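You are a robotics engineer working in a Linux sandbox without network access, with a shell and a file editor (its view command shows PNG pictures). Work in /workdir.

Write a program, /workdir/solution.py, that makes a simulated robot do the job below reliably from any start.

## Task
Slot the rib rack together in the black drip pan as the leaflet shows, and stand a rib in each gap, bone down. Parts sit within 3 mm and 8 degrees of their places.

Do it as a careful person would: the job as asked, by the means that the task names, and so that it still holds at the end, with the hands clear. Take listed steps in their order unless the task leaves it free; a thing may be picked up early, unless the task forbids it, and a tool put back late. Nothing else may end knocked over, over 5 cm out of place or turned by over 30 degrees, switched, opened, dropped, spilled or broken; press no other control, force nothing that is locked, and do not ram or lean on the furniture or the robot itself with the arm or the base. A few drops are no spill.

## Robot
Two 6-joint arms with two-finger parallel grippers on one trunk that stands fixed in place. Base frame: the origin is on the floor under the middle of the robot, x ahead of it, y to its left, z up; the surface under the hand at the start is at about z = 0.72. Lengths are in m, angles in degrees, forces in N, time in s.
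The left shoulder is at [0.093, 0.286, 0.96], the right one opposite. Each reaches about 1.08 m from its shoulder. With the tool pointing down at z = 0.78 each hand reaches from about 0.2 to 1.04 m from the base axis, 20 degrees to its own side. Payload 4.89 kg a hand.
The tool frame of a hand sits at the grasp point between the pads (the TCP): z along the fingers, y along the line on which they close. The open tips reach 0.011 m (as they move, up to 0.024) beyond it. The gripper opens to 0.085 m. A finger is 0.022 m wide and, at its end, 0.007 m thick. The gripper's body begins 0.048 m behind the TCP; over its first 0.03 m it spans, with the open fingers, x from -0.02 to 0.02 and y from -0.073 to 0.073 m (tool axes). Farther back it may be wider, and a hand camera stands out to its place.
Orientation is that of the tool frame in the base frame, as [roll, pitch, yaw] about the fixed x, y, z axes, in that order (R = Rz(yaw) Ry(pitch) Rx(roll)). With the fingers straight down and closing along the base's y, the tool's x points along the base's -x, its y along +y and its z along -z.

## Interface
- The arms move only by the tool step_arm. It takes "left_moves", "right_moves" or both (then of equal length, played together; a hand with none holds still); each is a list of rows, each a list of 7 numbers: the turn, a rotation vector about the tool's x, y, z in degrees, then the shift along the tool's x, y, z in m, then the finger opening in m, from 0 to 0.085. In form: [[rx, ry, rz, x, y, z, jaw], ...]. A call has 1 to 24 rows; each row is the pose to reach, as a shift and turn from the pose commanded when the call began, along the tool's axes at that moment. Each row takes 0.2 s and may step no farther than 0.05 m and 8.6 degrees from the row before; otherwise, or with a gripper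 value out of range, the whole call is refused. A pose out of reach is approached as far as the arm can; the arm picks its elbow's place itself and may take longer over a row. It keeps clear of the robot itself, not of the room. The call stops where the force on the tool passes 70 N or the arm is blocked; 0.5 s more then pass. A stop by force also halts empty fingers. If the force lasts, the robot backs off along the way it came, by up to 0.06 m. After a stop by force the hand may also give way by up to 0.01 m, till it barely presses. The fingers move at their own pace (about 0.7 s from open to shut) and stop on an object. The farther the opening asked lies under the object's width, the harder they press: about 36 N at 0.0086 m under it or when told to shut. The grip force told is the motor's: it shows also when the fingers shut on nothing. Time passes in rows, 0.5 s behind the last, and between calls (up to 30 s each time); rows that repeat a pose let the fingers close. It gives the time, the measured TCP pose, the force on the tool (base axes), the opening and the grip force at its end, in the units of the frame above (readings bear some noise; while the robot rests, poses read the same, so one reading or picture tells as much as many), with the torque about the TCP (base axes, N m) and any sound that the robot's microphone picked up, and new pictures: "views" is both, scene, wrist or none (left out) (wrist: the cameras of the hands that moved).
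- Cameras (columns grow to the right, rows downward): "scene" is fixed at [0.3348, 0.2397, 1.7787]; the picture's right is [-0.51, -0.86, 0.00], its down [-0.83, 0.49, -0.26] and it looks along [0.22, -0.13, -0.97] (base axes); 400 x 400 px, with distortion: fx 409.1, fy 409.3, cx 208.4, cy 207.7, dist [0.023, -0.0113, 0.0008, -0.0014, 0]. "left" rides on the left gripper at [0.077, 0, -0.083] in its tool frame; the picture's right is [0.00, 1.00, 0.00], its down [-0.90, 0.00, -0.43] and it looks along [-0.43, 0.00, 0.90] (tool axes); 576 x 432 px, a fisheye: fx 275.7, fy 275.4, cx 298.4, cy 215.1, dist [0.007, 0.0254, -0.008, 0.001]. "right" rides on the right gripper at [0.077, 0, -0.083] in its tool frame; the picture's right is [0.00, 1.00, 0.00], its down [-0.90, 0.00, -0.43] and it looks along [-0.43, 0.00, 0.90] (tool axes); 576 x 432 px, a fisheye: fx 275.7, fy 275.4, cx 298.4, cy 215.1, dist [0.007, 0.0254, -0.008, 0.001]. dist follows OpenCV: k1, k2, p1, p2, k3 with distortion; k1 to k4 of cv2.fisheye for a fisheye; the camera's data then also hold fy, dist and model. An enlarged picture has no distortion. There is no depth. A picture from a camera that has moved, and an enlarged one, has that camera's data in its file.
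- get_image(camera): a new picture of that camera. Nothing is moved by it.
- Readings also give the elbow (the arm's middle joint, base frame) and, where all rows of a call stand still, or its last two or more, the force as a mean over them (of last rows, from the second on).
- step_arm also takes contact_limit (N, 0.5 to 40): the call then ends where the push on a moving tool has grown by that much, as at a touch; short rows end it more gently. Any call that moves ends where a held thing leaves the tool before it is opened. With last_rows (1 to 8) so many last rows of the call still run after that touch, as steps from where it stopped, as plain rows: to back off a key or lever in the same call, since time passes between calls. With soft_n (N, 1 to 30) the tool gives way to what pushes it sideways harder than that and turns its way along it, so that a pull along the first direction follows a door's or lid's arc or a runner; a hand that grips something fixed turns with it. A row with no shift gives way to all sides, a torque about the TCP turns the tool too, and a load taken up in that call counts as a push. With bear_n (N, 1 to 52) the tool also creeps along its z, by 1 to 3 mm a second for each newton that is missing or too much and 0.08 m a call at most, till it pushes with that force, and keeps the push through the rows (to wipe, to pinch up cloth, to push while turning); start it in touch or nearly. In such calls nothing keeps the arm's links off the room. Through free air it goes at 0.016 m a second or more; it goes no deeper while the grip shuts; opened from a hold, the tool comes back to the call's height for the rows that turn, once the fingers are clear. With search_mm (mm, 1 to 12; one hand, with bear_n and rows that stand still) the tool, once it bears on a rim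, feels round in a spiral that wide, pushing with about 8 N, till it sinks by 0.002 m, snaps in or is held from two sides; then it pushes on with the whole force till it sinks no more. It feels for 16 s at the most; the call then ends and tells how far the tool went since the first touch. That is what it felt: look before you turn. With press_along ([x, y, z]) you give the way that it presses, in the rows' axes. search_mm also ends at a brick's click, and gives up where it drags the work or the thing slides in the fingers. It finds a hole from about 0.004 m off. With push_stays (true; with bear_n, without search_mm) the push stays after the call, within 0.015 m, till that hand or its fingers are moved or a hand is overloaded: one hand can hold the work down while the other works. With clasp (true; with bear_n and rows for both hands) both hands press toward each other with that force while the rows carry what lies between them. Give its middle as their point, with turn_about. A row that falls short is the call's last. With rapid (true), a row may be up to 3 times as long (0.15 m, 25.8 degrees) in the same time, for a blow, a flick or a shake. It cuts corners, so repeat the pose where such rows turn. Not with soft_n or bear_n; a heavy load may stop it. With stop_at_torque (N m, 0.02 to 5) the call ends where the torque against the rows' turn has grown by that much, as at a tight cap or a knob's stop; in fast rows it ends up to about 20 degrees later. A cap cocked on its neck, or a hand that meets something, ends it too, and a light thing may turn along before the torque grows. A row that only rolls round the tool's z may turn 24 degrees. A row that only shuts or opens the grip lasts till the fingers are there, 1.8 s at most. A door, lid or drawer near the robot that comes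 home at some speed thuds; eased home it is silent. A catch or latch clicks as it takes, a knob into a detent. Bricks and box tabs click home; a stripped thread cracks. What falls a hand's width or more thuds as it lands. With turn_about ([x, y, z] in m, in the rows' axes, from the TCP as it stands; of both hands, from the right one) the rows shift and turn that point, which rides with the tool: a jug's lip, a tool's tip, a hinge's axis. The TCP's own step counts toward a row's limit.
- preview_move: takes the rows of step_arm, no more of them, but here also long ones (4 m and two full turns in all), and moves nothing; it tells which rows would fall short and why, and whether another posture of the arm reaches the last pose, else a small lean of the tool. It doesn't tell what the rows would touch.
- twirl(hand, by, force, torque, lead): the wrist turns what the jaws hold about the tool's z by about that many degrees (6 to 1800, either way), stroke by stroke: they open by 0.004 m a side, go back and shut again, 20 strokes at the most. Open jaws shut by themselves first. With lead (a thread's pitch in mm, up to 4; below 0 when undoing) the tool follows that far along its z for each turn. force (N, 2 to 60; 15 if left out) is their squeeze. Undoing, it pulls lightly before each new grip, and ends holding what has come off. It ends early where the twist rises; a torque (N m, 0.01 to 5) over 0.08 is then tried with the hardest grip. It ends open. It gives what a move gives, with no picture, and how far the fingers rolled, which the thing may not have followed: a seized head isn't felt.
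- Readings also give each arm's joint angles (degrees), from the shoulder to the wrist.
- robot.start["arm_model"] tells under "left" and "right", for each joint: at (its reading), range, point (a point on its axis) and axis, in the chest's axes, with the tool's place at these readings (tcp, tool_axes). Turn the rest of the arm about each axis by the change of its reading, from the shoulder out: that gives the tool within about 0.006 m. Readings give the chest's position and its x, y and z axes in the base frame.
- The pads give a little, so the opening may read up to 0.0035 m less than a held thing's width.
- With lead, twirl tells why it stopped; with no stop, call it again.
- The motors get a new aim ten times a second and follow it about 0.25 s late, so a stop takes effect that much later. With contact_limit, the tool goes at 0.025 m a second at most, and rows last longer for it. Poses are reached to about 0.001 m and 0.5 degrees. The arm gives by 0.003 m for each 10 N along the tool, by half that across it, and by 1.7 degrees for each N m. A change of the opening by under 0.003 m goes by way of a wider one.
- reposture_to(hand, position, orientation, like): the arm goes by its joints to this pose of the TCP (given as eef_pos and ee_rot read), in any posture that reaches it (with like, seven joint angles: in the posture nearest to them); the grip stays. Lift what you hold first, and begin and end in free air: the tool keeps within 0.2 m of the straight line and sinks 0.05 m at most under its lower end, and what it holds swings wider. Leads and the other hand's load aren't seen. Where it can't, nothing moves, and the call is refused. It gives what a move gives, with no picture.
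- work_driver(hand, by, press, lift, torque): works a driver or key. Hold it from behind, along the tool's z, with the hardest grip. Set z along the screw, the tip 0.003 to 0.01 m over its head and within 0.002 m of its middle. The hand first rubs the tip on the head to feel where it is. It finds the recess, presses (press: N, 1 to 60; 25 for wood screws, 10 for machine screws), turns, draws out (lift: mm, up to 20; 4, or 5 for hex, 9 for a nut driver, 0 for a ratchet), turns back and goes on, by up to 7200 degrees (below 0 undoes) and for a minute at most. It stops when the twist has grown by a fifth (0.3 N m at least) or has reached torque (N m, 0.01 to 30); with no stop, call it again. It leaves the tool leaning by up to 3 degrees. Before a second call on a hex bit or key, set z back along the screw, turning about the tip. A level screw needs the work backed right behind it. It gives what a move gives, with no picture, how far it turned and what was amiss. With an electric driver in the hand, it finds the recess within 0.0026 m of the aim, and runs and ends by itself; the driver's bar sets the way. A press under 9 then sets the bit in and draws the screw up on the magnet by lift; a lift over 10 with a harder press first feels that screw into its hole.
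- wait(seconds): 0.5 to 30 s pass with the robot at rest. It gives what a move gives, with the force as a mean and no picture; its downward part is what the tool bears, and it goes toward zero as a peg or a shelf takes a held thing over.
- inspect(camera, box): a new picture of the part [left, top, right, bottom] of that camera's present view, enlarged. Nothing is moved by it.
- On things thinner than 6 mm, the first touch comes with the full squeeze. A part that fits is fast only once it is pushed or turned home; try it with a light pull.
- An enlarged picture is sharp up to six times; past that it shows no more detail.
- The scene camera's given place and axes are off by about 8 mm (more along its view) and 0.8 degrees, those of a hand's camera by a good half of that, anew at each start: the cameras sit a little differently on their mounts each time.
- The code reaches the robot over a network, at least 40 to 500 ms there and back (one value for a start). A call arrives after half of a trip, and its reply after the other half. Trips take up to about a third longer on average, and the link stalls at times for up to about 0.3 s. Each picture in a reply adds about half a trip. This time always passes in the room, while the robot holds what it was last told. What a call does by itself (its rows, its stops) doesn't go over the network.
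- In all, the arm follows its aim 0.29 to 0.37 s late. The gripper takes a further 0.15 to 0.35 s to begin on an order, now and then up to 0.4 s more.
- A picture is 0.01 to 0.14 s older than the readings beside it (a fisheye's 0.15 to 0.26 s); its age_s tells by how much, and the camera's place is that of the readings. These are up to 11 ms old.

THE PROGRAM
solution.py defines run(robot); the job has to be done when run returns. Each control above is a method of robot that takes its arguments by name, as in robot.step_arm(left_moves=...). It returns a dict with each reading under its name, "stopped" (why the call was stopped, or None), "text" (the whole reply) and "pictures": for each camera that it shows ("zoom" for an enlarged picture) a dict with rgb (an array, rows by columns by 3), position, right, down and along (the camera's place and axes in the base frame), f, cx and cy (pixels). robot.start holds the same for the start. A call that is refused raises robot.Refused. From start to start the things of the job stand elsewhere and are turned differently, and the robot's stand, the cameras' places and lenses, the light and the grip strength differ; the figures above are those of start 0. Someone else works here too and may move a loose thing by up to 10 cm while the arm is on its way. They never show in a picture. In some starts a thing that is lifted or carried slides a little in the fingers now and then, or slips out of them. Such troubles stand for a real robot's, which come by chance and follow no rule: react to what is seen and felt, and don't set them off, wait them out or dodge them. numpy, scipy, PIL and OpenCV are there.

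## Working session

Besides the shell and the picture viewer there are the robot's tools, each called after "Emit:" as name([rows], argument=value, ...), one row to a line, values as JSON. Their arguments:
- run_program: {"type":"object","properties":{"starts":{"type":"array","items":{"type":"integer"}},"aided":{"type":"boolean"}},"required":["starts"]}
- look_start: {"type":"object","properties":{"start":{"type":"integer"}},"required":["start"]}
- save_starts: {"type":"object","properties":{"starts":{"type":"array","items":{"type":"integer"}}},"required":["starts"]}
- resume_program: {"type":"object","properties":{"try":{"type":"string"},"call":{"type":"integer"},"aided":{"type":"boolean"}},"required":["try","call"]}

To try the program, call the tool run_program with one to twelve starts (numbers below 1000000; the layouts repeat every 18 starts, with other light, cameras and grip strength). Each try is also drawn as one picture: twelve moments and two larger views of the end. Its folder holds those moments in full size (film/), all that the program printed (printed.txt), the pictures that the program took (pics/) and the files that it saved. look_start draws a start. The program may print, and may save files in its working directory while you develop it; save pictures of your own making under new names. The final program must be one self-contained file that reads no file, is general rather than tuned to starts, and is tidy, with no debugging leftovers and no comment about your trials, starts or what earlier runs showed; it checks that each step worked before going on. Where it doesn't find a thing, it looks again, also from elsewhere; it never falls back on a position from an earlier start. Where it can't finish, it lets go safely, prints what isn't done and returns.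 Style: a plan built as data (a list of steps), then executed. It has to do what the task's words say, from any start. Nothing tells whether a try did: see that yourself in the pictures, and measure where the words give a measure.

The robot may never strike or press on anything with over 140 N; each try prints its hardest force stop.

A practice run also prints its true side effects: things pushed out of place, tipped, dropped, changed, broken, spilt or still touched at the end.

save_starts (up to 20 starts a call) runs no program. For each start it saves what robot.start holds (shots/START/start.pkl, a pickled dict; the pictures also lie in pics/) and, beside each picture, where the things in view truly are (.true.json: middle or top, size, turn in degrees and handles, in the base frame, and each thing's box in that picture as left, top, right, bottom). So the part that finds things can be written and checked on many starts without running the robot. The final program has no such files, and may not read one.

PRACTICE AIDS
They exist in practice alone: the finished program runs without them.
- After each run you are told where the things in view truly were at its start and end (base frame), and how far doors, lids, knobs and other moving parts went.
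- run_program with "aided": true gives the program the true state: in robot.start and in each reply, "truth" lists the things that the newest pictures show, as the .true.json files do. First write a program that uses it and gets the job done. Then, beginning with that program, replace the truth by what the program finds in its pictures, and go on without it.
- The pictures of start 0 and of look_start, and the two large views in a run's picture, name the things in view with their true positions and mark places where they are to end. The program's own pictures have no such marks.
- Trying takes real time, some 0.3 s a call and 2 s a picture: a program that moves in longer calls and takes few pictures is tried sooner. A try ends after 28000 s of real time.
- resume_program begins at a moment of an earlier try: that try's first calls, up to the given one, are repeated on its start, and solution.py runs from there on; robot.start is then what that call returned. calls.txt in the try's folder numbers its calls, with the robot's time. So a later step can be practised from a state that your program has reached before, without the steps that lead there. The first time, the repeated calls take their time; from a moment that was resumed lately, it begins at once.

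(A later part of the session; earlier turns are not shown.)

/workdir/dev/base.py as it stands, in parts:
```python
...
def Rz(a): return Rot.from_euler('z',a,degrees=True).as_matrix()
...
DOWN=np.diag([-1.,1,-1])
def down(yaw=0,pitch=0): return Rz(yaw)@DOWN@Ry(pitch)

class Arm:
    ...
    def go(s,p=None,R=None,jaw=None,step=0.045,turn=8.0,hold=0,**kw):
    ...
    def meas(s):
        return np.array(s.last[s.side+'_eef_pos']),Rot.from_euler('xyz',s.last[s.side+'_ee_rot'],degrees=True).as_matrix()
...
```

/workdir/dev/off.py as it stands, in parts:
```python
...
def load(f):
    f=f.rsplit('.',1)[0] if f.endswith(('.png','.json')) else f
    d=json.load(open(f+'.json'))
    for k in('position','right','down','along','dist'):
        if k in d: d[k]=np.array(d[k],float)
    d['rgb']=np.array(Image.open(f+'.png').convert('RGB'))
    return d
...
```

View /workdir/pics/m.png

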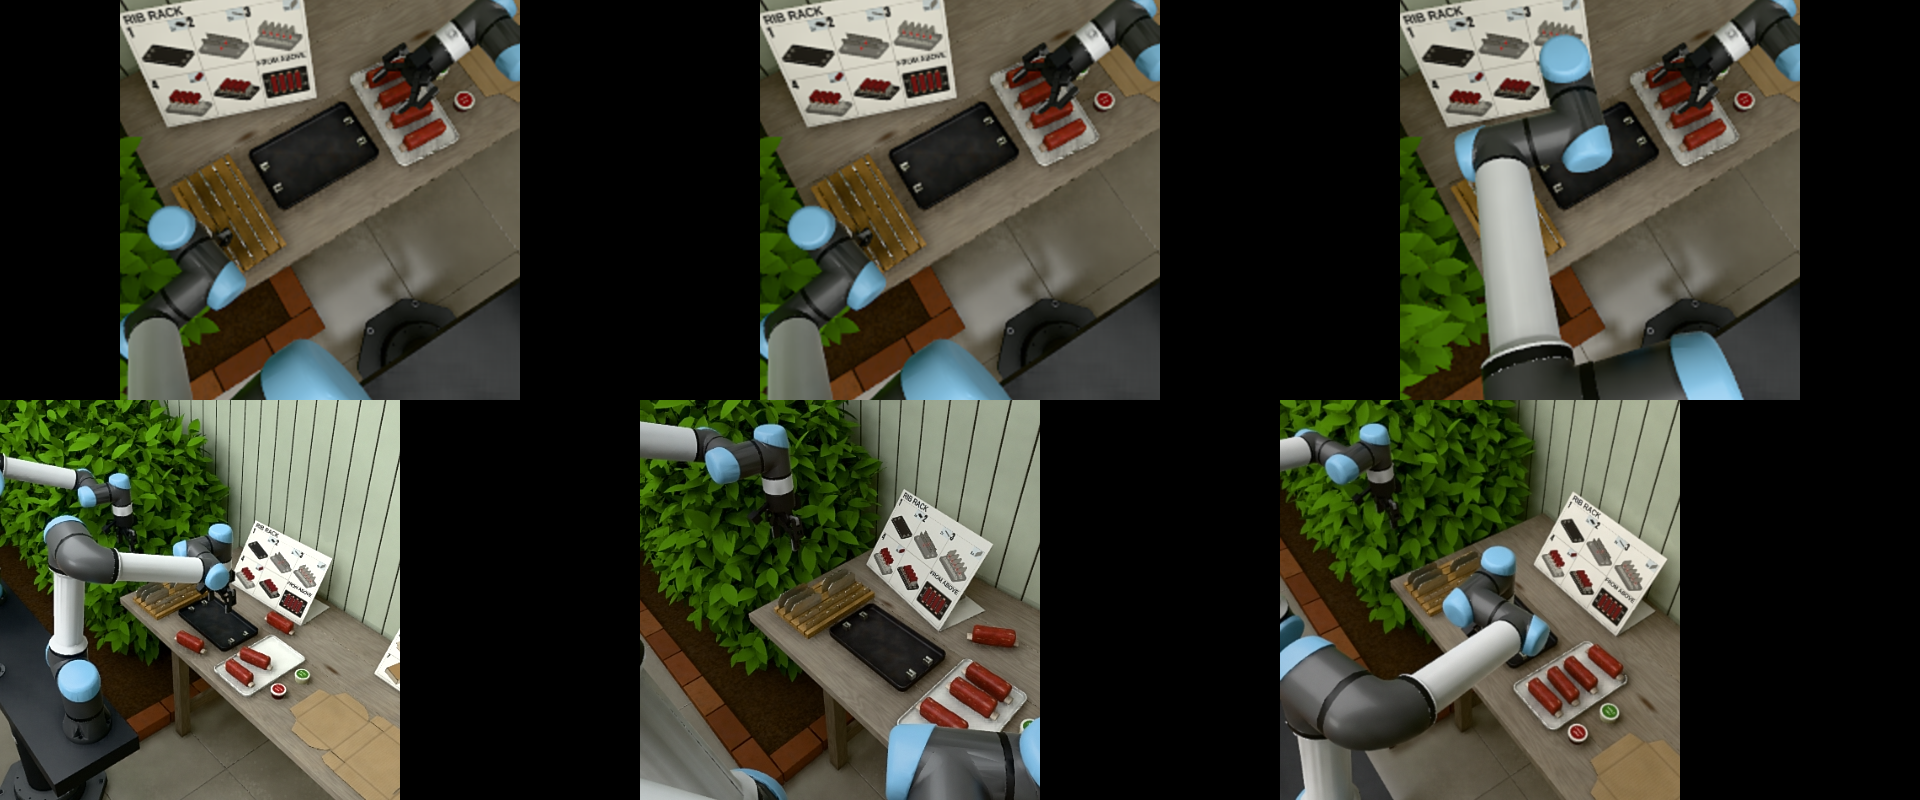

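```bash
cd /workdir; cat > dev/e3.py <<'E'
def run(robot):
    L=Arm(robot,'left'); R=Arm(robot,'right')
    o=L.go([0.3,0.166,1.2]); o=L.go([0.1,0.9,1.25],down(70,0)) if 0 else o
    o=L.go([0.45,0.3,1.35]); o=L.go([0.3,0.75,1.4],down(50,0)); o=L.go([0.0,0.9,1.3],down(90,0)); print(o['text'])
    o=R.go([0.6,0.0,1.05],down(90,-65),jaw=0.0,views='both'); print(o['text'])
    for z in (0.9,1.0,1.1,1.2):
        for x in ((0.45,0.55,0.65,0.75,0.85) if z in(0.9,1.1) else (0.85,0.75,0.65,0.55,0.45)):
            R.p,_=R.meas()
            R.go([x,0.15,z],down(90,-65))
            o=R.go([x,0.5,z],contact_limit=3)
            print(x,z,o['right_eef_pos'],o['right_force'],o['right_torque'],(o['stopped'] or '')[:80],[l for l in o['text'].split('\n') if 'leant' in l])
            R.go([x,0.15,z])
E
cat dev/base.py dev/e3.py > solution.py
```

```text
(no output)
```

Emit:
run_program(starts=[9])

```text
start 9: the program ran to its end; ended at 244 s after 65 calls; force stops 0; side effects: none; picture: runs/005_start9/film.png
truly, at the start (base frame, m): long slotted rail middle [0.722, -0.011, 0.746], turned 2.0 degrees; long slotted rail middle [0.721, 0.024, 0.746], turned 2.0 degrees; divider plate middle [0.643, 0.055, 0.76], turned 2.0 degrees; divider plate middle [0.795, 0.062, 0.76], turned 2.0 degrees; divider plate middle [0.642, 0.09, 0.76], turned 2.0 degrees; divider plate middle [0.794, 0.097, 0.76], turned 2.0 degrees; divider plate middle [0.64, 0.125, 0.76], turned 2.0 degrees; rubbed beef rib middle [0.626, -0.498, 0.75], turned -87.0 degrees; rubbed beef rib middle [0.589, -0.25, 0.746], turned -76.0 degrees; rubbed beef rib middle [0.721, -0.477, 0.75], turned -72.0 degrees; rubbed beef rib middle [0.946, -0.381, 0.746], turned 96.0 degrees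; grooved plate stand middle [0.719, 0.059, 0.73], turned -88.0 degrees; white rib tray middle [0.731, -0.497, 0.727], turned -89.0 degrees; black drip pan middle [0.76, -0.207, 0.732], turned -90.0 degrees; glaze cup middle [0.68, -0.646, 0.735], turned -90.0 degrees; slaw cup middle [0.8, -0.646, 0.735], turned -90.0 degrees
truly, at the end (base frame, m): long slotted rail middle [0.722, -0.011, 0.746], turned 2.0 degrees; long slotted rail middle [0.721, 0.024, 0.746], turned 2.0 degrees; divider plate middle [0.643, 0.055, 0.76], turned 2.0 degrees; divider plate middle [0.795, 0.062, 0.76], turned 2.0 degrees; divider plate middle [0.642, 0.09, 0.76], turned 2.0 degrees; divider plate middle [0.794, 0.097, 0.76], turned 2.0 degrees; divider plate middle [0.64, 0.125, 0.76], turned 2.0 degrees; rubbed beef rib middle [0.626, -0.498, 0.75], turned -87.0 degrees; rubbed beef rib middle [0.589, -0.25, 0.746], turned -76.0 degrees; rubbed beef rib middle [0.721, -0.477, 0.75], turned -72.0 degrees; rubbed beef rib middle [0.946, -0.381, 0.746], turned 96.0 degrees
 by as much as was a []
0.65 0.9 [0.6493, 0.2384, 0.8995] [-0.5, -0.8, 0.0] [0.05, -0.03, 0.02] stopped in row 3 (right hand): the force on the tool changed by as much as was a []
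0.75 0.9 [0.7493, 0.2209, 0.8988] [0.1, -2.2, 0.2] [-0.02, 0.01, -0.03] stopped in row 2 (right hand): the force on the tool changed by as much as was a []
0.85 0.9 [0.8513, 0.2095, 0.8985] [-0.2, -0.7, -0.4] [0.01, -0.03, 0.0] stopped in row 2 (right hand): the force on the tool changed by as much as was a []
0.85 1.0 [0.8516, 0.2118, 0.9991] [-0.6, -0.5, -0.7] [0.02, 0.02, -0.02] stopped in row 2 (right hand): the force on the tool changed by as much as was a []
0.75 1.0 [0.7488, 0.2217, 1.0004] [-0.4, -1.4, 0.0] [0.01, -0.02, 0.01] stopped in row 2 (right hand): the force on the tool changed by as much as was a []
0.65 1.0 [0.6505, 0.2441, 1.0007] [-1.3, -1.3, -0.3] [0.0, 0.01, 0.03] stopped in row 3 (right hand): the force on the tool changed by as much as was a []
0.55 1.0 [0.5514, 0.2551, 0.9989] [-0.3, -0.5, 0.1] [0.01, 0.02, -0.01] stopped in row 3 (right hand): the force on the tool changed by as much as was a []
0.45 1.0 [0.4515, 0.5011, 1.0038] [0.1, 0.1, 0.7] [0.02, -0.01, -0.01]  []
0.45 1.1 [0.4486, 0.499, 1.1015] [-0.4, -0.1, 0.3] [0.01, 0.02, -0.01]  []
0.55 1.1 [0.5496, 0.3398, 1.1004] [-2.2, -0.1, 0.8] [0.03, 0.01, 0.02] stopped in row 5 (right hand): the force on the tool changed by as much as was a []
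0.65 1.1 [0.6502, 0.2506, 1.1032] [0.0, -2.0, 0.7] [0.03, 0.01, 0.01] stopped in row 3 (right hand): the force on the tool changed by as much as was a []
0.75 1.1 [0.7491, 0.2223, 1.1007] [0.1, -0.8, -0.2] [0.03, -0.03, 0.0] stopped in row 2 (right hand): the force on the tool changed by as much as was a []
0.85 1.1 [0.8464, 0.2129, 1.0993] [-0.4, 0.0, -0.2] [-0.03, -0.02, -0.02] stopped in row 3 (right hand): the force on the tool changed by as much as was a []
0.85 1.2 [0.8473, 0.1543, 1.1955] [0.9, 0.0, -0.4] [0.0, 0.03, -0.02]  []
0.75 1.2 [0.7507, 0.2301, 1.203] [0.6, 0.6, 1.9] [0.02, -0.04, -0.04] stopped in row 3 (right hand): the force on the tool changed by as much as was a []
0.65 1.2 [0.6514, 0.3075, 1.2008] [0.2, 0.4, 0.8] [0.02, 0.01, 0.04] stopped in row 4 (right hand): the force on the tool changed by as much as was a []
0.55 1.2 [0.5503, 0.4504, 1.2006] [0.1, 0.0, 2.4] [-0.38, -0.02, -0.04] stopped in row 8 (right hand): the force on the tool changed by as much as was a []
0.45 1.2 [0.4485, 0.4983, 1.2065] [0.0, -1.0, -0.7] [-0.02, 0.03, 0.0]  []
```

```bash
cd /workdir; tail -n 20 runs/005_start9/printed.txt | cut -c1-150; ls . dev runs
```

```text
0.45 0.9 [0.4496, 0.4974, 0.8997] [0.7, -0.2, -0.3] [-0.04, 0.02, 0.0]  []
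0.55 0.9 [0.5504, 0.264, 0.9] [-0.5, 0.6, -0.8] [0.02, 0.0, 0.0] stopped in row 3 (right hand): the force on the tool changed by as much as was a []
0.65 0.9 [0.6493, 0.2384, 0.8995] [-0.5, -0.8, 0.0] [0.05, -0.03, 0.02] stopped in row 3 (right hand): the force on the tool changed by as much as was
0.75 0.9 [0.7493, 0.2209, 0.8988] [0.1, -2.2, 0.2] [-0.02, 0.01, -0.03] stopped in row 2 (right hand): the force on the tool changed by as much as was
0.85 0.9 [0.8513, 0.2095, 0.8985] [-0.2, -0.7, -0.4] [0.01, -0.03, 0.0] stopped in row 2 (right hand): the force on the tool changed by as much as was
0.85 1.0 [0.8516, 0.2118, 0.9991] [-0.6, -0.5, -0.7] [0.02, 0.02, -0.02] stopped in row 2 (right hand): the force on the tool changed by as much as wa
0.75 1.0 [0.7488, 0.2217, 1.0004] [-0.4, -1.4, 0.0] [0.01, -0.02, 0.01] stopped in row 2 (right hand): the force on the tool changed by as much as was
0.65 1.0 [0.6505, 0.2441, 1.0007] [-1.3, -1.3, -0.3] [0.0, 0.01, 0.03] stopped in row 3 (right hand): the force on the tool changed by as much as was 
0.55 1.0 [0.5514, 0.2551, 0.9989] [-0.3, -0.5, 0.1] [0.01, 0.02, -0.01] stopped in row 3 (right hand): the force on the tool changed by as much as was
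0.45 1.0 [0.4515, 0.5011, 1.0038] [0.1, 0.1, 0.7] [0.02, -0.01, -0.01]  []
0.45 1.1 [0.4486, 0.499, 1.1015] [-0.4, -0.1, 0.3] [0.01, 0.02, -0.01]  []
0.55 1.1 [0.5496, 0.3398, 1.1004] [-2.2, -0.1, 0.8] [0.03, 0.01, 0.02] stopped in row 5 (right hand): the force on the tool changed by as much as was 
0.65 1.1 [0.6502, 0.2506, 1.1032] [0.0, -2.0, 0.7] [0.03, 0.01, 0.01] stopped in row 3 (right hand): the force on the tool changed by as much as was a
0.75 1.1 [0.7491, 0.2223, 1.1007] [0.1, -0.8, -0.2] [0.03, -0.03, 0.0] stopped in row 2 (right hand): the force on the tool changed by as much as was 
0.85 1.1 [0.8464, 0.2129, 1.0993] [-0.4, 0.0, -0.2] [-0.03, -0.02, -0.02] stopped in row 3 (right hand): the force on the tool changed by as much as w
0.85 1.2 [0.8473, 0.1543, 1.1955] [0.9, 0.0, -0.4] [0.0, 0.03, -0.02]  []
0.75 1.2 [0.7507, 0.2301, 1.203] [0.6, 0.6, 1.9] [0.02, -0.04, -0.04] stopped in row 3 (right hand): the force on the tool changed by as much as was a
0.65 1.2 [0.6514, 0.3075, 1.2008] [0.2, 0.4, 0.8] [0.02, 0.01, 0.04] stopped in row 4 (right hand): the force on the tool changed by as much as was a 
0.55 1.2 [0.5503, 0.4504, 1.2006] [0.1, 0.0, 2.4] [-0.38, -0.02, -0.04] stopped in row 8 (right hand): the force on the tool changed by as much as was
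0.45 1.2 [0.4485, 0.4983, 1.2065] [0.0, -1.0, -0.7] [-0.02, 0.03, 0.0]  []
.:
dev
pics
runs
shots
solution.py
start0
tab.py

dev:
base.py
e1.py
e2.py
e3.py
mont.py
off.py
t.py

runs:
002_start1
003_start0
004_start0
005_start9
```

```bash
cd /workdir; cat > dev/e3.py <<'E'
def run(robot):
    L=Arm(robot,'left'); R=Arm(robot,'right')
    def rep(A,o,tag):
        p,Rm=A.meas(); tip=p+Rm[:,2]*0.021
        print(tag,np.round(tip-[0.76,-0.207,0],3),o[A.side+'_force'],o[A.side+'_torque'],bool(o['stopped']),[l for l in o['text'].split('\n') if 'leant' in l])
    o=L.go([0.42,0.2,1.1],down(0,-50),jaw=0)
    for z,ys in ((1.08,(0.28,0.31,0.35,0.4)),(1.0,(0.4,0.35,0.31,0.28)),(0.92,(0.28,0.31,0.35,0.4)),(0.84,(0.4,0.35,0.31,0.28))):
        for y in ys:
            L.p,L.R=L.meas()
            L.go([0.44,y,z],down(0,-50))
            o=L.go([0.66,y,z],contact_limit=3); rep(L,o,'front')
            L.go([0.44,y,z])
    L.go([0.42,0.25,1.1]); L.go([0.45,0.3,1.35],down(0,0)); L.go([0.3,0.75,1.4],down(50,0)); o=L.go([0.0,0.9,1.3],down(90,0))
    o=R.go([0.6,0.0,1.05],down(90,-55),jaw=0.0)
    for z,xs in ((0.83,(0.53,0.56,0.6,0.65,0.7,0.75)),(0.95,(0.7,0.6,0.56,0.53)),(1.05,(0.53,0.56,0.6,0.7))):
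        for x in xs:
            R.p,R.R=R.meas()
            R.go([x,0.19,z],down(90,-55))
            o=R.go([x,0.4,z],contact_limit=3); rep(R,o,'side')
            R.go([x,0.19,z])
    R.go([0.5,0.06,0.9],down(0,0))
    R.go([0.54,0.04,0.752])
    o=R.go([0.58,0.04,0.752],contact_limit=15); rep(R,o,'stand')
    R.go([0.54,0.04,0.752]); R.go([0.54,0.04,0.85]); R.go([0.63,-0.15,0.85]); R.go([0.63,-0.15,0.752])
    o=R.go([0.67,-0.15,0.752],contact_limit=15); rep(R,o,'pan')
    R.go([0.63,-0.15,0.752]); R.go([0.63,-0.15,0.95]); R.go([0.6,-0.1,1.05],views='both')
E
cat dev/base.py dev/e3.py > solution.py
```

```text
(no output)
```

Emit:
run_program(starts=[9], aided=true)

```text
start 9: the program ran to its end; ended at 275 s after 107 calls; force stops 1, the hardest at 70 N; side effects: none; picture: runs/006_start9/film.png
truly, at the start (base frame, m): long slotted rail middle [0.722, -0.011, 0.746], turned 2.0 degrees; long slotted rail middle [0.721, 0.024, 0.746], turned 2.0 degrees; divider plate middle [0.643, 0.055, 0.76], turned 2.0 degrees; divider plate middle [0.795, 0.062, 0.76], turned 2.0 degrees; divider plate middle [0.642, 0.09, 0.76], turned 2.0 degrees; divider plate middle [0.794, 0.097, 0.76], turned 2.0 degrees; divider plate middle [0.64, 0.125, 0.76], turned 2.0 degrees; rubbed beef rib middle [0.626, -0.498, 0.75], turned -87.0 degrees; rubbed beef rib middle [0.589, -0.25, 0.746], turned -76.0 degrees; rubbed beef rib middle [0.721, -0.477, 0.75], turned -72.0 degrees; rubbed beef rib middle [0.946, -0.381, 0.746], turned 96.0 degrees; grooved plate stand middle [0.719, 0.059, 0.73], turned -88.0 degrees; white rib tray middle [0.731, -0.497, 0.727], turned -89.0 degrees; black drip pan middle [0.76, -0.207, 0.732], turned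 -90.0 degrees; glaze cup middle [0.68, -0.646, 0.735], turned -90.0 degrees; slaw cup middle [0.8, -0.646, 0.735], turned -90.0 degrees
truly, at the end (base frame, m): long slotted rail middle [0.735, -0.011, 0.746], turned 3.0 degrees; long slotted rail middle [0.733, 0.024, 0.746], turned 3.0 degrees; divider plate middle [0.656, 0.055, 0.76], turned 3.0 degrees; divider plate middle [0.808, 0.063, 0.76], turned 3.0 degrees; divider plate middle [0.654, 0.09, 0.76], turned 3.0 degrees; divider plate middle [0.806, 0.098, 0.76], turned 3.0 degrees; divider plate middle [0.653, 0.125, 0.76], turned 3.0 degrees; rubbed beef rib middle [0.626, -0.498, 0.75], turned -87.0 degrees; rubbed beef rib middle [0.589, -0.25, 0.746], turned -76.0 degrees; rubbed beef rib middle [0.721, -0.477, 0.75], turned -72.0 degrees; rubbed beef rib middle [0.946, -0.381, 0.746], turned 96.0 degrees; grooved plate stand middle [0.732, 0.059, 0.73], turned -87.0 degrees; black drip pan middle [0.772, -0.21, 0.732], turned -92.0 degrees
front [-0.13   0.485  1.066] [0.0, -0.4, 1.0] [-0.03, -0.02, -0.04] True []
front [-0.17   0.514  1.065] [-0.8, -1.0, 0.8] [-0.01, -0.02, -0.04] True []
front [-0.206  0.557  1.066] [-0.1, -2.0, 0.0] [0.01, -0.03, -0.06] True []
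front [-0.229  0.607  1.066] [-0.7, 0.4, -0.8] [-0.01, 0.0, 0.0] True []
front [-0.229  0.608  0.997] [-1.8, -1.2, -0.7] [0.0, 0.07, -0.01] True []
front [-0.226  0.601  0.987] [-0.6, -0.4, -0.2] [-0.03, 0.07, 0.0] True []
front [-0.223  0.517  0.985] [-1.3, -0.5, 0.2] [0.0, 0.01, -0.03] True []
front [-0.222  0.488  0.987] [-0.8, -0.6, 1.3] [0.02, 0.02, 0.0] True []
front [-0.221  0.487  0.937] [-0.6, -0.5, 0.0] [-0.02, 0.05, -0.04] True []
front [-0.219  0.488  0.911] [-1.1, -0.2, 0.1] [-0.04, -0.02, -0.01] True []
front [-0.217  0.509  0.908] [0.1, 0.1, -0.1] [0.01, -0.01, 0.0] True []
front [-0.191  0.536  0.907] [-1.1, -1.2, -0.4] [0.02, 0.0, -0.03] True []
front [-0.218  0.575  0.904] [-0.6, -0.9, -0.8] [-0.01, 0.02, 0.01] True []
front [-0.222  0.588  0.875] [-2.3, -0.1, 0.0] [-0.04, -0.01, 0.03] True []
front [-0.217  0.574  0.856] [-1.4, -0.1, -0.5] [0.0, 0.03, 0.02] True []
front [-0.198  0.54   0.839] [-0.5, -0.1, -0.1] [0.01, -0.02, -0.03] True []
side [-0.229  0.544  0.822] [-2.0, -3.4, 0.4] [0.04, -0.06, -0.12] True []
side [-0.2    0.518  0.817] [-0.2, 0.2, 0.7] [0.04, 0.01, -0.01] True []
side [-0.161  0.497  0.817] [-1.1, -0.3, 0.3] [0.02, 0.04, 0.07] True []
side [-0.112  0.458  0.819] [-2.2, -1.0, -0.1] [-0.02, -0.01, 0.05] True []
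side [-0.06   0.45   0.819] [-0.1, -1.7, -0.8] [-0.02, 0.03, -0.02] True []
side [-0.012  0.445  0.818] [0.0, -0.8, 0.2] [-0.03, 0.03, 0.02] True []
side [-0.061  0.45   0.938] [0.0, -0.7, 0.3] [0.0, -0.02, 0.03] True []
side [-0.161  0.499  0.937] [0.4, -0.4, -0.1] [0.04, 0.01, 0.01] True []
side [-0.201  0.46   0.938] [-1.1, -0.5, 0.3] [-0.01, 0.0, -0.04] True []
side [-0.232  0.508  0.939] [0.0, -0.5, 0.6] [0.01, -0.03, -0.04] True []
side [-0.231  0.582  1.042] [-0.9, -0.9, 0.8] [0.03, 0.03, 0.03] True []
side [-0.199  0.526  1.037] [-2.3, 0.3, 1.3] [0.0, -0.04, 0.01] True []
side [-0.158  0.497  1.038] [-0.7, -0.1, 0.3] [0.0, -0.03, 0.02] True []
side [-0.061  0.451  1.037] [-2.1, -3.6, 0.4] [0.01, 0.0, 0.01] True []
stand [-0.183  0.246  0.731] [-7.9, 0.2, 1.5] [-0.01, 0.13, 0.0] False []
pan [-0.092  0.057  0.729] [-8.9, -0.6, 2.3] [-0.05, 0.11, -0.06] False []
```

```bash
cd /workdir; cat > dev/reach.py <<'E'
from off import *
import glob
def kin(side,p,R):
    s=1 if side=='left' else -1
    B=np.array([0.06,0.42*s,0.96]); W=p-0.242*R[:,2]; d=W-B
    r=np.hypot(d[0],d[1]); a=np.arctan2(d[1],d[0])+s*np.arcsin(0.134/r)
    n=s*np.array([-np.sin(a),np.cos(a),0]); e=s*np.cross(R[:,2],n); e/=np.linalg.norm(e)
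    W2=W-0.1*e; W1=W2+0.127*n
    rho=np.linalg.norm(W2+0.134*n-B)
    return W1,n,rho
def clear(W1,n,pan):
    c=W1+0.02*n-pan
    dx=-0.235-c[0]; dy=0.445+max(0,-c[0]-0.02)*0.1-c[1]
    d=np.hypot(max(dx,0),max(dy,0)) if max(dx,dy)>0 else max(dx,dy)
    return d-0.045
def truth(i):
    T={}
    for f in glob.glob(f'/workdir/shots/{i}/pics/*.true.json'):
        for t in json.load(open(f))['things']: T[(t['name'],tuple(t['centre']))]=t
    return list(T.values())
if __name__=='__main__':
  print(kin('left',np.array([0.5575,0.4036,1.0107]),DOWN),kin('right',np.array([0.5467,-0.1238,1.0115]),DOWN))
  for i in range(18):
    T=truth(i); get=lambda n:[t for t in T if t['name']==n]
    pan=np.array(get('black drip pan')[0]['centre']) if get('black drip pan') else np.array([0.76,-0.007,0.732]); pan[2]=0
    if not get('grooved plate stand'): print(i,'no stand'); continue
    st=get('grooved plate stand')[0]; yaw=st['yaw']+90; c=np.array(st['centre']); u=Rz(yaw)[:,0]; v=Rz(yaw)[:,1]
    line=f'{i:2d} pan {pan[:2]} st {np.round(c-pan,3)[:2]} {yaw:3.0f} | '
    for nm,(a,b) in dict(r2=(0,-0.035),n3=(-0.076,0),f3=(0.076,0),n4=(-0.076,0.035),f4=(0.076,0.035),n5=(-0.076,0.07)).items():
        res={}
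        for side in('left','right'):
            for pitch in (0,15,30,45,55):
                p=c+a*u+b*v; p[2]=0.79
                W1,n,rho=kin(side,p,down(yaw,-pitch))
                if rho<0.81: res[side[0]+str(pitch)]=clear(W1,n,pan)
        ok=[k for k in res if res[k]>0.015]
        k=ok[0] if ok else max(res,key=res.get)
        line+=f'{nm}:{k}{"" if ok else "!!"}({res[k]*1000:.0f}) '
    line+='| reach L '+' '.join('%.2f'%kin('left',pan+np.array([0,-0.11,0.79]),down(0,-q))[2] for q in (0,30,45))+' rail %.2f'%kin('left',pan+np.array([0.035,0,0.77]),down(90,0))[2]
    print(line)
E
python3 dev/reach.py
```

```text
(array([0.43021683, 0.50323932, 1.2527    ]), array([-0.23732369,  0.97143063,  0.        ]), np.float64(0.4791801062914749)) (array([ 0.49010222, -0.27521232,  1.2535    ]), array([ 0.30438648, -0.95254862, -0.        ]), np.float64(0.5404115490452105))
 0 pan [0.71  0.043] st [-0.033  0.278]   2 | r2:l0(21) n3:l15(26) f3:l55!!(3) n4:l15(17) f4:l55!!(-25) n5:l15(20) | reach L 0.70 0.62 0.60 rail 0.67
 1 pan [ 0.76  -0.007] st [-0.011  0.281]   8 | r2:l15(21) n3:l30(34) f3:l55!!(3) n4:l30(26) f4:l55!!(-27) n5:l30(32) | reach L 0.78 0.69 0.67 rail 0.74
 2 pan [ 0.76  -0.007] st [0.008 0.286]   6 | r2:l30(23) n3:l30(17) f3:l55!!(-7) n4:l45(39) f4:l55!!(-38) n5:l45(48) | reach L 0.78 0.69 0.67 rail 0.74
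3 no stand
 4 pan [ 0.76  -0.057] st [-0.045  0.28 ]  -3 | r2:l45(19) n3:l30(36) f3:r30(295) n4:l30(41) f4:r45(252) n5:l30(50) | reach L 0.81 0.72 0.70 rail 0.77
 5 pan [ 0.76  -0.057] st [-0.007  0.268]   1 | r2:l15(19) n3:l45(38) f3:r30(307) n4:l45(34) f4:r45(267) n5:l45(43) | reach L 0.81 0.72 0.70 rail 0.77
 6 pan [ 0.76  -0.007] st [-0.029  0.262]   2 | r2:l0(26) n3:l15(16) f3:r45(311) n4:l30(41) f4:l55!!(-21) n5:l30(45) | reach L 0.78 0.69 0.67 rail 0.74
 7 pan [0.76  0.093] st [-0.048  0.267]   1 | r2:l0(41) n3:l0(24) f3:l30(16) n4:l15(48) f4:l55!!(-2) n5:l15(45) | reach L 0.72 0.62 0.60 rail 0.70
 8 pan [ 0.76  -0.007] st [-0.05  0.28]   0 | r2:l15(18) n3:l15(17) f3:r45(291) n4:l30(62) f4:l55!!(-38) n5:l15(21) | reach L 0.78 0.69 0.67 rail 0.74
 9 pan [ 0.76  -0.207] st [-0.041  0.266]   2 | r2:l30(18) n3:l45(26) f3:r0(307) n4:l45(18) f4:r0(273) n5:l45(27) | reach L 0.91 0.84 0.82 rail 0.86
10 pan [0.76  0.043] st [-0.013  0.276]  -3 | r2:l0(21) n3:l30(44) f3:l45!!(-6) n4:l30(40) f4:l45!!(-35) n5:l30(45) | reach L 0.75 0.66 0.63 rail 0.72
11 pan [ 0.76  -0.107] st [0.054 0.267]  -3 | r2:l55(15) n3:r0(308) f3:r45(294) n4:r15(273) f4:l55!!(-53) n5:r15(237) | reach L 0.84 0.76 0.74 rail 0.80
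12 pan [ 0.76  -0.007] st [0.054 0.284]  -2 | r2:r45(316) n3:r30(289) f3:l55!!(-25) n4:r45(246) f4:l55!!(-56) n5:l55(17) | reach L 0.78 0.69 0.67 rail 0.74
13 pan [ 0.71  -0.107] st [0.046 0.279]   8 | r2:l30(17) n3:l55(22) f3:r30(299) n4:r0(275) f4:r30(264) n5:r0(240) | reach L 0.80 0.73 0.71 rail 0.76
14 pan [ 0.76  -0.007] st [-0.049  0.278]  -4 | r2:l15(16) n3:l30(59) f3:r45(288) n4:l30(61) f4:l45!!(-43) n5:l15(17) | reach L 0.78 0.69 0.67 rail 0.74
15 pan [0.71  0.043] st [-0.006  0.264]   0 | r2:l0(30) n3:l15(17) f3:l55!!(9) n4:l30(38) f4:l55!!(-21) n5:l30(40) | reach L 0.70 0.62 0.60 rail 0.67
16 pan [ 0.76  -0.007] st [0.038 0.272]   5 | r2:l15(22) n3:l45(29) f3:l55!!(0) n4:l55(26) f4:l55!!(-30) n5:l55(28) | reach L 0.78 0.69 0.67 rail 0.74
17 pan [ 0.76  -0.007] st [-0.04   0.284]  -3 | r2:l45(26) n3:l30(50) f3:l55!!(-18) n4:l30(53) f4:l45!!(-48) n5:l30(62) | reach L 0.78 0.69 0.67 rail 0.74
```

```bash
cd /workdir; cat > dev/e4.py <<'E'
def run(robot):
    L=Arm(robot,'left'); R=Arm(robot,'right')
    R.go([0.5,-0.4,1.05])
    L.go([0.7,0.15,1.0],jaw=0.085)
    for pitch,xs in ((0,(0.68,0.72,0.76,0.81,0.86,0.89)),(20,(0.89,0.83,0.78,0.74)),(40,(0.76,0.8,0.85,0.89))):
        for x in xs:
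            y=0.22
            L.p,L.R=L.meas()
            L.go([x,0.2,0.83],down(0,-pitch))
            o=L.go([x,y,0.812+0.0002*pitch])
            while y<0.38:
                y+=0.005
                o=L.go([x,y,0.812+0.0002*pitch])
                t=[l for l in o['text'].split('\n') if 'leant' in l]
                if t or o['stopped']: break
            print(pitch,x,o['left_eef_pos'],o['left_ee_rot'],t,o['stopped'])
            L.go([x,0.2,0.83])
E
cat dev/base.py dev/e4.py > solution.py
```

```text
(no output)
```

Emit:
run_program(starts=[12], aided=true)

```text
start 12: the program ran to its end; ended at 200 s after 181 calls; force stops 0; side effects: none; picture: runs/007_start12/film.png
truly, at the start (base frame, m): long slotted rail middle [0.812, 0.207, 0.746], turned -2.0 degrees; long slotted rail middle [0.813, 0.242, 0.746], turned -2.0 degrees; divider plate middle [0.738, 0.279, 0.76], turned -2.0 degrees; divider plate middle [0.89, 0.274, 0.76], turned -2.0 degrees; divider plate middle [0.739, 0.314, 0.76], turned -2.0 degrees; divider plate middle [0.891, 0.309, 0.76], turned -2.0 degrees; divider plate middle [0.74, 0.349, 0.76], turned -2.0 degrees; rubbed beef rib middle [0.645, -0.292, 0.75], turned -88.0 degrees; rubbed beef rib middle [0.73, -0.286, 0.75], turned 99.0 degrees; rubbed beef rib middle [0.943, -0.175, 0.746], turned -2.0 degrees; rubbed beef rib middle [0.855, -0.292, 0.75], turned -92.0 degrees; grooved plate stand middle [0.814, 0.277, 0.73], turned -92.0 degrees; white rib tray middle [0.75, -0.292, 0.727], turned -90.0 degrees; black drip pan middle [0.76, -0.007, 0.732], turned -90.0 degrees; glaze cup middle [0.68, -0.446, 0.735], turned -90.0 degrees
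truly, at the end (base frame, m): long slotted rail middle [0.812, 0.207, 0.746], turned -2.0 degrees; long slotted rail middle [0.813, 0.242, 0.746], turned -2.0 degrees; divider plate middle [0.738, 0.279, 0.76], turned -2.0 degrees; divider plate middle [0.89, 0.274, 0.76], turned -2.0 degrees; divider plate middle [0.739, 0.314, 0.76], turned -2.0 degrees; divider plate middle [0.891, 0.309, 0.76], turned -2.0 degrees; divider plate middle [0.74, 0.349, 0.76], turned -2.0 degrees; rubbed beef rib middle [0.645, -0.292, 0.75], turned -88.0 degrees; rubbed beef rib middle [0.73, -0.286, 0.75], turned 99.0 degrees; rubbed beef rib middle [0.943, -0.175, 0.746], turned -2.0 degrees; rubbed beef rib middle [0.855, -0.292, 0.75], turned -92.0 degrees; grooved plate stand middle [0.814, 0.277, 0.73], turned -92.0 degrees; rib rack leaflet middle [1.084, 0.086, 0.853], turned -91.0 degrees; black drip pan middle [0.76, -0.007, 0.732], turned -90.0 degrees; glaze cup middle [0.68, -0.446, 0.735], turned -90.0 degrees; white rib tray middle [0.75, -0.292, 0.727], turned -90.0 degrees
truly, parts that move: brown takeaway box left lid wing turns from 90 (shut) to 0 (open) degrees: 0 at the start, 0 to 0 on the way, 0 at the end; brown takeaway box lid flap turns from 90 (shut) to 0 (open) degrees: 0 at the start, 0 to 0 on the way, 0 at the end
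0 0.68 [0.6788, 0.3063, 0.8111] [180.0, 0.0, 180.0] ['the left forearm leant on something, up to 4 N'] None
0 0.72 [0.7214, 0.2967, 0.8125] [180.0, 0.0, 179.9] ['the left forearm leant on something, up to 9 N'] None
0 0.76 [0.7605, 0.2668, 0.8109] [-179.6, 0.0, 179.9] ['the left forearm leant on something, up to 9 N'] None
0 0.81 [0.8101, 0.2549, 0.8125] [179.9, -0.1, 179.9] ['the left forearm leant on something, up to 11 N'] None
0 0.86 [0.8603, 0.2473, 0.8103] [179.9, -0.1, 179.9] ['the left forearm leant on something, up to 10 N'] None
0 0.89 [0.8889, 0.2426, 0.8109] [-179.6, 0.1, 179.8] ['the left forearm leant on something, up to 18 N'] None
20 0.89 [0.8904, 0.2528, 0.8176] [179.9, 20.2, 179.7] ['the left forearm leant on something, up to 16 N'] None
20 0.83 [0.83, 0.2692, 0.8171] [-179.9, 20.0, 179.8] ['the left forearm leant on something, up to 16 N'] None
20 0.78 [0.7798, 0.2681, 0.8175] [-179.9, 20.0, 179.9] ['the left forearm leant on something, up to 6 N'] None
20 0.74 [0.742, 0.2737, 0.8149] [-179.9, 20.0, 179.9] ['the left forearm leant on something, up to 5 N'] None
40 0.76 [0.7606, 0.2857, 0.8207] [179.9, 40.4, 179.8] ['the left forearm leant on something, up to 8 N'] None
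40 0.8 [0.8003, 0.2619, 0.8212] [-179.9, 39.9, 179.9] ['the left forearm leant on something, up to 7 N'] None
40 0.85 [0.8495, 0.2448, 0.8206] [-179.8, 39.9, 180.0] ['the left forearm leant on something, up to 6 N'] None
40 0.89 [0.8905, 0.2676, 0.8194] [179.8, 40.1, 179.9] ['the left forearm leant on something, up to 12 N'] None
```

```bash
cd /workdir; cat > dev/t.py <<'E'
from reach import *
import re
for l in open('runs/007_start12/printed.txt'):
    m=re.match(r'(\d+) \S+ (\[.*?\])',l)
    if not m: continue
    p=np.array(eval(m.group(2))); W1,n,rho=kin('left',p,down(0,-int(m.group(1))))
    pan=np.array([0.76,-0.007,0])
    print(m.group(1),p,np.round(W1+0.02*n-pan,3),round(clear(W1,n,pan),4))
E
python3 dev/t.py
```

```text
0 [0.6788 0.3063 0.8111] [-0.186  0.457  1.053] -0.0403
0 [0.7214 0.2967 0.8125] [-0.141  0.449  1.054] -0.037
0 [0.7605 0.2668 0.8109] [-0.095  0.423  1.053] -0.0159
0 [0.8101 0.2549 0.8125] [-0.044  0.413  1.054] -0.0105
0 [0.8603 0.2473 0.8103] [0.007 0.406 1.052] -0.0059
0 [0.8889 0.2426 0.8109] [0.037 0.402 1.053] -0.0016
20 [0.8904 0.2528 0.8176] [-0.04   0.411  1.011] -0.0088
20 [0.83   0.2692 0.8171] [-0.103  0.425  1.01 ] -0.0171
20 [0.7798 0.2681 0.8175] [-0.153  0.425  1.011] -0.0114
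20 [0.742  0.2737 0.8149] [-0.192  0.43   1.008] -0.0124
40 [0.7606 0.2857 0.8207] [-0.231  0.44   0.942] -0.0186
40 [0.8003 0.2619 0.8212] [-0.186  0.419  0.942] -0.0023
40 [0.8495 0.2448 0.8206] [-0.133  0.403  0.942] 0.0079
40 [0.8905 0.2676 0.8194] [-0.098  0.424  0.941] -0.0159
```

```bash
cd /workdir; cat > dev/a1.py <<'E'
import numpy as np, cv2, pickle, time
from scipy.spatial.transform import Rotation as Rot
def Rz(a): return Rot.from_euler('z',a,degrees=True).as_matrix()
def Ry(a): return Rot.from_euler('y',a,degrees=True).as_matrix()
def Rx(a): return Rot.from_euler('x',a,degrees=True).as_matrix()
DOWN=np.diag([-1.,1,-1]); Z=np.array([0,0,1.])
def down(yaw=0,pitch=0,roll=0): return Rz(yaw)@Rx(roll)@DOWN@Ry(-pitch)
def kin(side,p,R):
    s=1 if side=='left' else -1
    B=np.array([0.06,0.42*s,0.96]); W=p-0.242*R[:,2]; d=W-B
    r=np.hypot(d[0],d[1]); a=np.arctan2(d[1],d[0])+s*np.arcsin(0.134/r)
    n=s*np.array([-np.sin(a),np.cos(a),0]); e=s*np.cross(R[:,2],n); e/=np.linalg.norm(e)
    W2=W-0.1*e
    return W2+0.147*n,np.linalg.norm(W2+0.134*n-B)
class W: pass
def clear(side,p,R):
    c,rho=kin(side,p,R); c=c-W.pan0
    dx=-0.23-c[0]; dy=0.452-c[1]
    return (np.hypot(max(dx,0),max(dy,0)) if max(dx,dy)>0 else max(dx,dy))-0.045, rho
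class Arm:
    def __init__(s,robot,side): s.r=robot; s.side=side; s.jaw=0.085; s.held=None
    @property
    def p(s): return np.array(W.last[s.side+'_eef_pos'])
    @property
    def R(s): return Rot.from_euler('xyz',W.last[s.side+'_ee_rot'],degrees=True).as_matrix()
    def call(s,rows,**kw):
        o=s.r.step_arm(**{s.side+'_moves':[list(map(float,r)) for r in rows]},**kw); W.last=o
        for l in o['text'].split('\n'):
            if 'leant' in l or 'sound' in l or 'left the' in l or 'short' in l: print('  !!',o['clock'],l)
        if o['stopped'] and 'as much as' not in o['stopped']: print('  !! STOP',o['clock'],o['stopped'])
        if 'truth' in o and o.get('pictures'): note(o,s)
        return o
    def go(s,p=None,R=None,jaw=None,step=0.04,turn=7.0,**kw):
        p=s.p if p is None else np.array(p,float); R=s.R if R is None else R
        if jaw is not None: s.jaw=jaw
        while True:
            dp=s.R.T@(p-s.p); rv=Rot.from_matrix(s.R.T@R).as_rotvec(degrees=True)
            n=int(max(1,np.ceil(np.linalg.norm(dp)/step),np.ceil(np.linalg.norm(rv)/turn))); m=min(n,24)
            o=s.call([[*(rv*k/n),*(dp*k/n),s.jaw] for k in range(1,m+1)],**kw)
            if o['stopped'] or m==n: return o
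    def exact(s,p,R,**kw):
        o=s.go(p,R,**kw); es=[]
        for i in range(3):
            e=np.linalg.norm(s.p-p); a=Rot.from_matrix(s.R.T@R).magnitude()*57.3; es.append((round(e*1e3,1),round(a,2)))
            if e<0.0003 and a<0.15 or o['stopped']: break
            o=s.go(p,R)
        if len(es)>2: print('   exact',es)
        return o
    def grip(s,jaw,**kw):
        s.jaw=jaw; return s.call([[0,0,0,0,0,0,jaw]],**kw)
    def travel(s,p,R,**kw):
        p=np.array(p)
        def ok(a,Ra,b,Rb):
            rv=Rot.from_matrix(Ra.T@Rb).as_rotvec()
            c=[clear(s.side,a+(b-a)*t,Ra@Rot.from_rotvec(rv*t).as_matrix())[0] for t in np.linspace(0,1,15)]
            return min(c)>=min(c[0],c[-1],0.015)-0.002
        for vias in ([],[(p-[0.01,0.15,0],R)],[(s.p-[0.01,0.15,0],s.R)],[(s.p-[0.01,0.15,0],s.R),(p-[0.01,0.15,0],R)]):
            w=[(s.p,s.R)]+vias+[(p,R)]
            if all(ok(*a,*b) for a,b in zip(w,w[1:])): break
        for v in vias: s.go(*v)
        return s.go(p,R,**kw)
def note(o,arm=None):
    for t in o['truth']:
        if 'size' not in t: continue
        c=np.array(t['centre']); same=[x for x in W.things if x['name']==t['name']]
        if arm is not None and arm.held is not None and arm.held['name']==t['name'] and np.linalg.norm(c-arm.p-arm.R@arm.rel)<0.025:
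            rel=arm.R.T@(c-arm.p)
            if np.linalg.norm(rel-arm.rel)>0.0017 or abs(t['tilt']-arm.held['tilt'])>1: print('  SLID',o['clock'],t['name'],np.round(rel*1000,1),np.round(arm.rel*1000,1),t['tilt'],t['yaw'],'w',o[arm.side+'_width']); arm.rel=rel
            arm.held.update(t); continue
        n={'long slotted rail':2,'divider plate':5,'rubbed beef rib':4}.get(t['name'],1)
        d=[np.linalg.norm(c-x['centre']) for x in same]
        if not same or (min(d)>0.004 and len(same)<n): W.things.append(dict(t)); continue
        if min(d)>0.004:
            seen=[np.array(q['centre']) for q in o['truth'] if q['name']==t['name']]
            d=[e+(1 if min(np.linalg.norm(k-x['centre']) for k in seen)<0.003 else 0) for e,x in zip(d,same)]
        x=same[int(np.argmin(d))]
        if min(d)>0.0025: print('  MOVED',o['clock'],t['name'],x['centre'],x['yaw'],'->',t['centre'],t['yaw'],t['tilt'],t['foot_top_z'])
        x.update(t)
def get(n): return [x for x in W.things if x['name']==n]
def wrap(a,m=180): return (a+m/2)%m-m/2
def run(robot):
    W.last=robot.start; W.things=[]; note(robot.start); W.pan0=np.array([0.76,1,0])
    A={k:Arm(robot,k) for k in('left','right')}; L=A['left']; R=A['right']
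    PARK={'left':[0.45,0.33,1.08],'right':[0.5,-0.45,1.05]}
    R.go([0.65,-0.3,1.05],views='both'); L.go([0.6,0.1,1.08],views='both')
    pan=get('black drip pan')[0]; W.pan0=np.array(pan['centre'])*[1,1,0]
    R.go([0.8,pan['centre'][1]-0.25,1.05],views='wrist'); R.go(PARK['right'])
    L.go([0.66,pan['centre'][1]+0.2,1.0],views='wrist')
    st=get('grooved plate stand')[0]
    def use(side):
        o='left' if side=='right' else 'right'
        if np.linalg.norm(A[o].p-PARK[o])>0.02: A[o].travel(PARK[o],DOWN)
        return A[side]
    def panpt(a,b,z): 
        y=pan['yaw']+90; return np.array([*pan['centre'][:2],z])+Rz(y)@[a,b,0],y
    def move(x,target,z0,zt,turn,opts,jaw,depth):
        best=None
        for pitch,off in opts:
            for side in (('left','right') if W.pan0[1]>-0.15 and 'rib' not in x['name'] else ('right','left')):
                yaw=wrap(x['yaw']); p=np.array([*x['centre'][:2],z0])+Rz(yaw)@[off,0,0]
                q,ty=panpt(*target,zt)
                for tn in turn:
                    c,r=clear(side,p,down(yaw,pitch)); c2,r2=clear(side,q+Rz(ty+tn)@[off,0,0],down(ty+tn,pitch))
                    if best is None and c>0.003 and max(r,r2)<0.8: best=side,pitch,off,tn
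        if best is None: return False
        side,pitch,off,tn=best; a=use(side); print(W.last['clock'],x['name'],x['centre'],best)
        for k in range(4):
            c0=list(x['centre']); yaw=wrap(x['yaw']); p=np.array([*x['centre'][:2],x['foot_top_z'][1]+z0-opts_top[x['name']]])+Rz(yaw)@[off,0,0]; Rg=down(yaw,pitch)
            a.jaw=jaw; a.travel(p+0.12*Z,Rg,views='wrist'); a.exact(p+0.04*Z,Rg,views='wrist')
            if np.linalg.norm(np.array(c0)-x['centre'])<0.0025: break
        a.go(p,Rg,contact_limit=10,step=0.005); a.exact(p,Rg); o=a.grip(0 if jaw<0.03 else 0.025,views='wrist')
        print('   grip',o[side+'_width'],o[side+'_grasp_force'],o[side+'_force'],o[side+'_torque'])
        a.held=x; a.rel=a.R.T@(x['centre']-a.p); rel0=a.rel.copy()
        a.go(p+0.02*Z,Rg,step=0.01,views='wrist'); a.go(p+0.12*Z,Rg,views='wrist')
        for k in range(2):
            q,ty=panpt(*target,zt); Rt=down(ty+tn,pitch); q=q+Rz(ty+tn)@[off,0,0]
            if np.linalg.norm(rel0-a.rel)>0.001: q=q-Rt@(a.rel-rel0)
            if k==0: a.travel(q+0.1*Z,Rt,views='wrist')
            a.exact(q+(depth+0.006)*Z,Rt,views='wrist' if k==0 else 'none')
        if W.last[side+'_width']<0.001 or (jaw>0.03 and W.last[side+'_width']<0.028): print('LOST'); a.held=None; a.go(a.p+0.15*Z,views='both'); return True
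        o=a.go(q-0.003*Z,Rt,step=0.0016,contact_limit=8)
        print('   put',np.round((a.p-q)*1000,1),o[side+'_force'],o[side+'_torque'],bool(o['stopped']))
        a.held=None; x['centre']=list(a.p+a.R@a.rel); a.grip(jaw); a.go(a.p+0.12*Z,views='wrist')
        print('   now',x['centre'],x['yaw'],x['tilt'],x['foot_top_z'],'pan',pan['centre'],pan['yaw'],'stand',st['centre'],st['yaw'])
        return True
    opts_top={'long slotted rail':0.764,'divider plate':0.792,'rubbed beef rib':0.776}
    loc=lambda x:Rz(st['yaw']+90).T@(np.array(x['centre'])-st['centre'])
    for x,t in zip(sorted(get('long slotted rail'),key=lambda x:loc(x)[1]),(0.035,-0.035)):
        if not move(x,(t,0),0.770,0.770-0.728+0.722,(-90,),[(0,0),(15,0)],0.016,0.022): print('no way')
    ds=sorted(get('divider plate'),key=lambda x:loc(x)[1]+loc(x)[0]*0.1)
    opts=[(0,0),(15,0),(30,0),(40,0),(40,-0.015),(45,-0.02),(45,-0.03)]
    for x,t in zip(ds,(0.11,0.055,0,-0.055,-0.11)):
        for k in range(2):
            if move(x,(0,t),0.794,0.794,(0,),opts,0.016,0.03): break
            a=use('left'); yaw=st['yaw']+90; u=Rz(yaw)[:,0]; Rp=down(yaw-90,-28); print(W.last['clock'],'slide',x['centre'])
            tip=np.array([*x['centre'][:2],0.757])+u*0.082; p=tip-Rp[:,2]*0.0235
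            a.jaw=0; a.travel(p+0.12*Z,Rp,views='wrist'); a.exact(p+0.04*Z,Rp); o=a.go(p,Rp,contact_limit=6,step=0.005); print('   down',clear('left',p,Rp),o['stopped'])
            o=a.go(p-u*(loc(x)[0]+0.10+0.012),Rp,contact_limit=6); print('   pushed',o['stopped'],o['left_force'])
            a.go(a.p+u*0.005); a.go(a.p+0.12*Z,views='wrist')
    L.travel(PARK['left'],DOWN)
    for x,t in zip(get('rubbed beef rib'),(0.0825,0.0275,-0.0275,-0.0825)):
        if not move(x,(0,t),0.781,0.781-0.724+0.758,(0,),[(0,0),(15,0),(30,0)],0.055,0.035): print('no way')
    R.go(R.p+0.1*Z,views='both')
E
cp dev/a1.py solution.py
```

```text
(no output)
```

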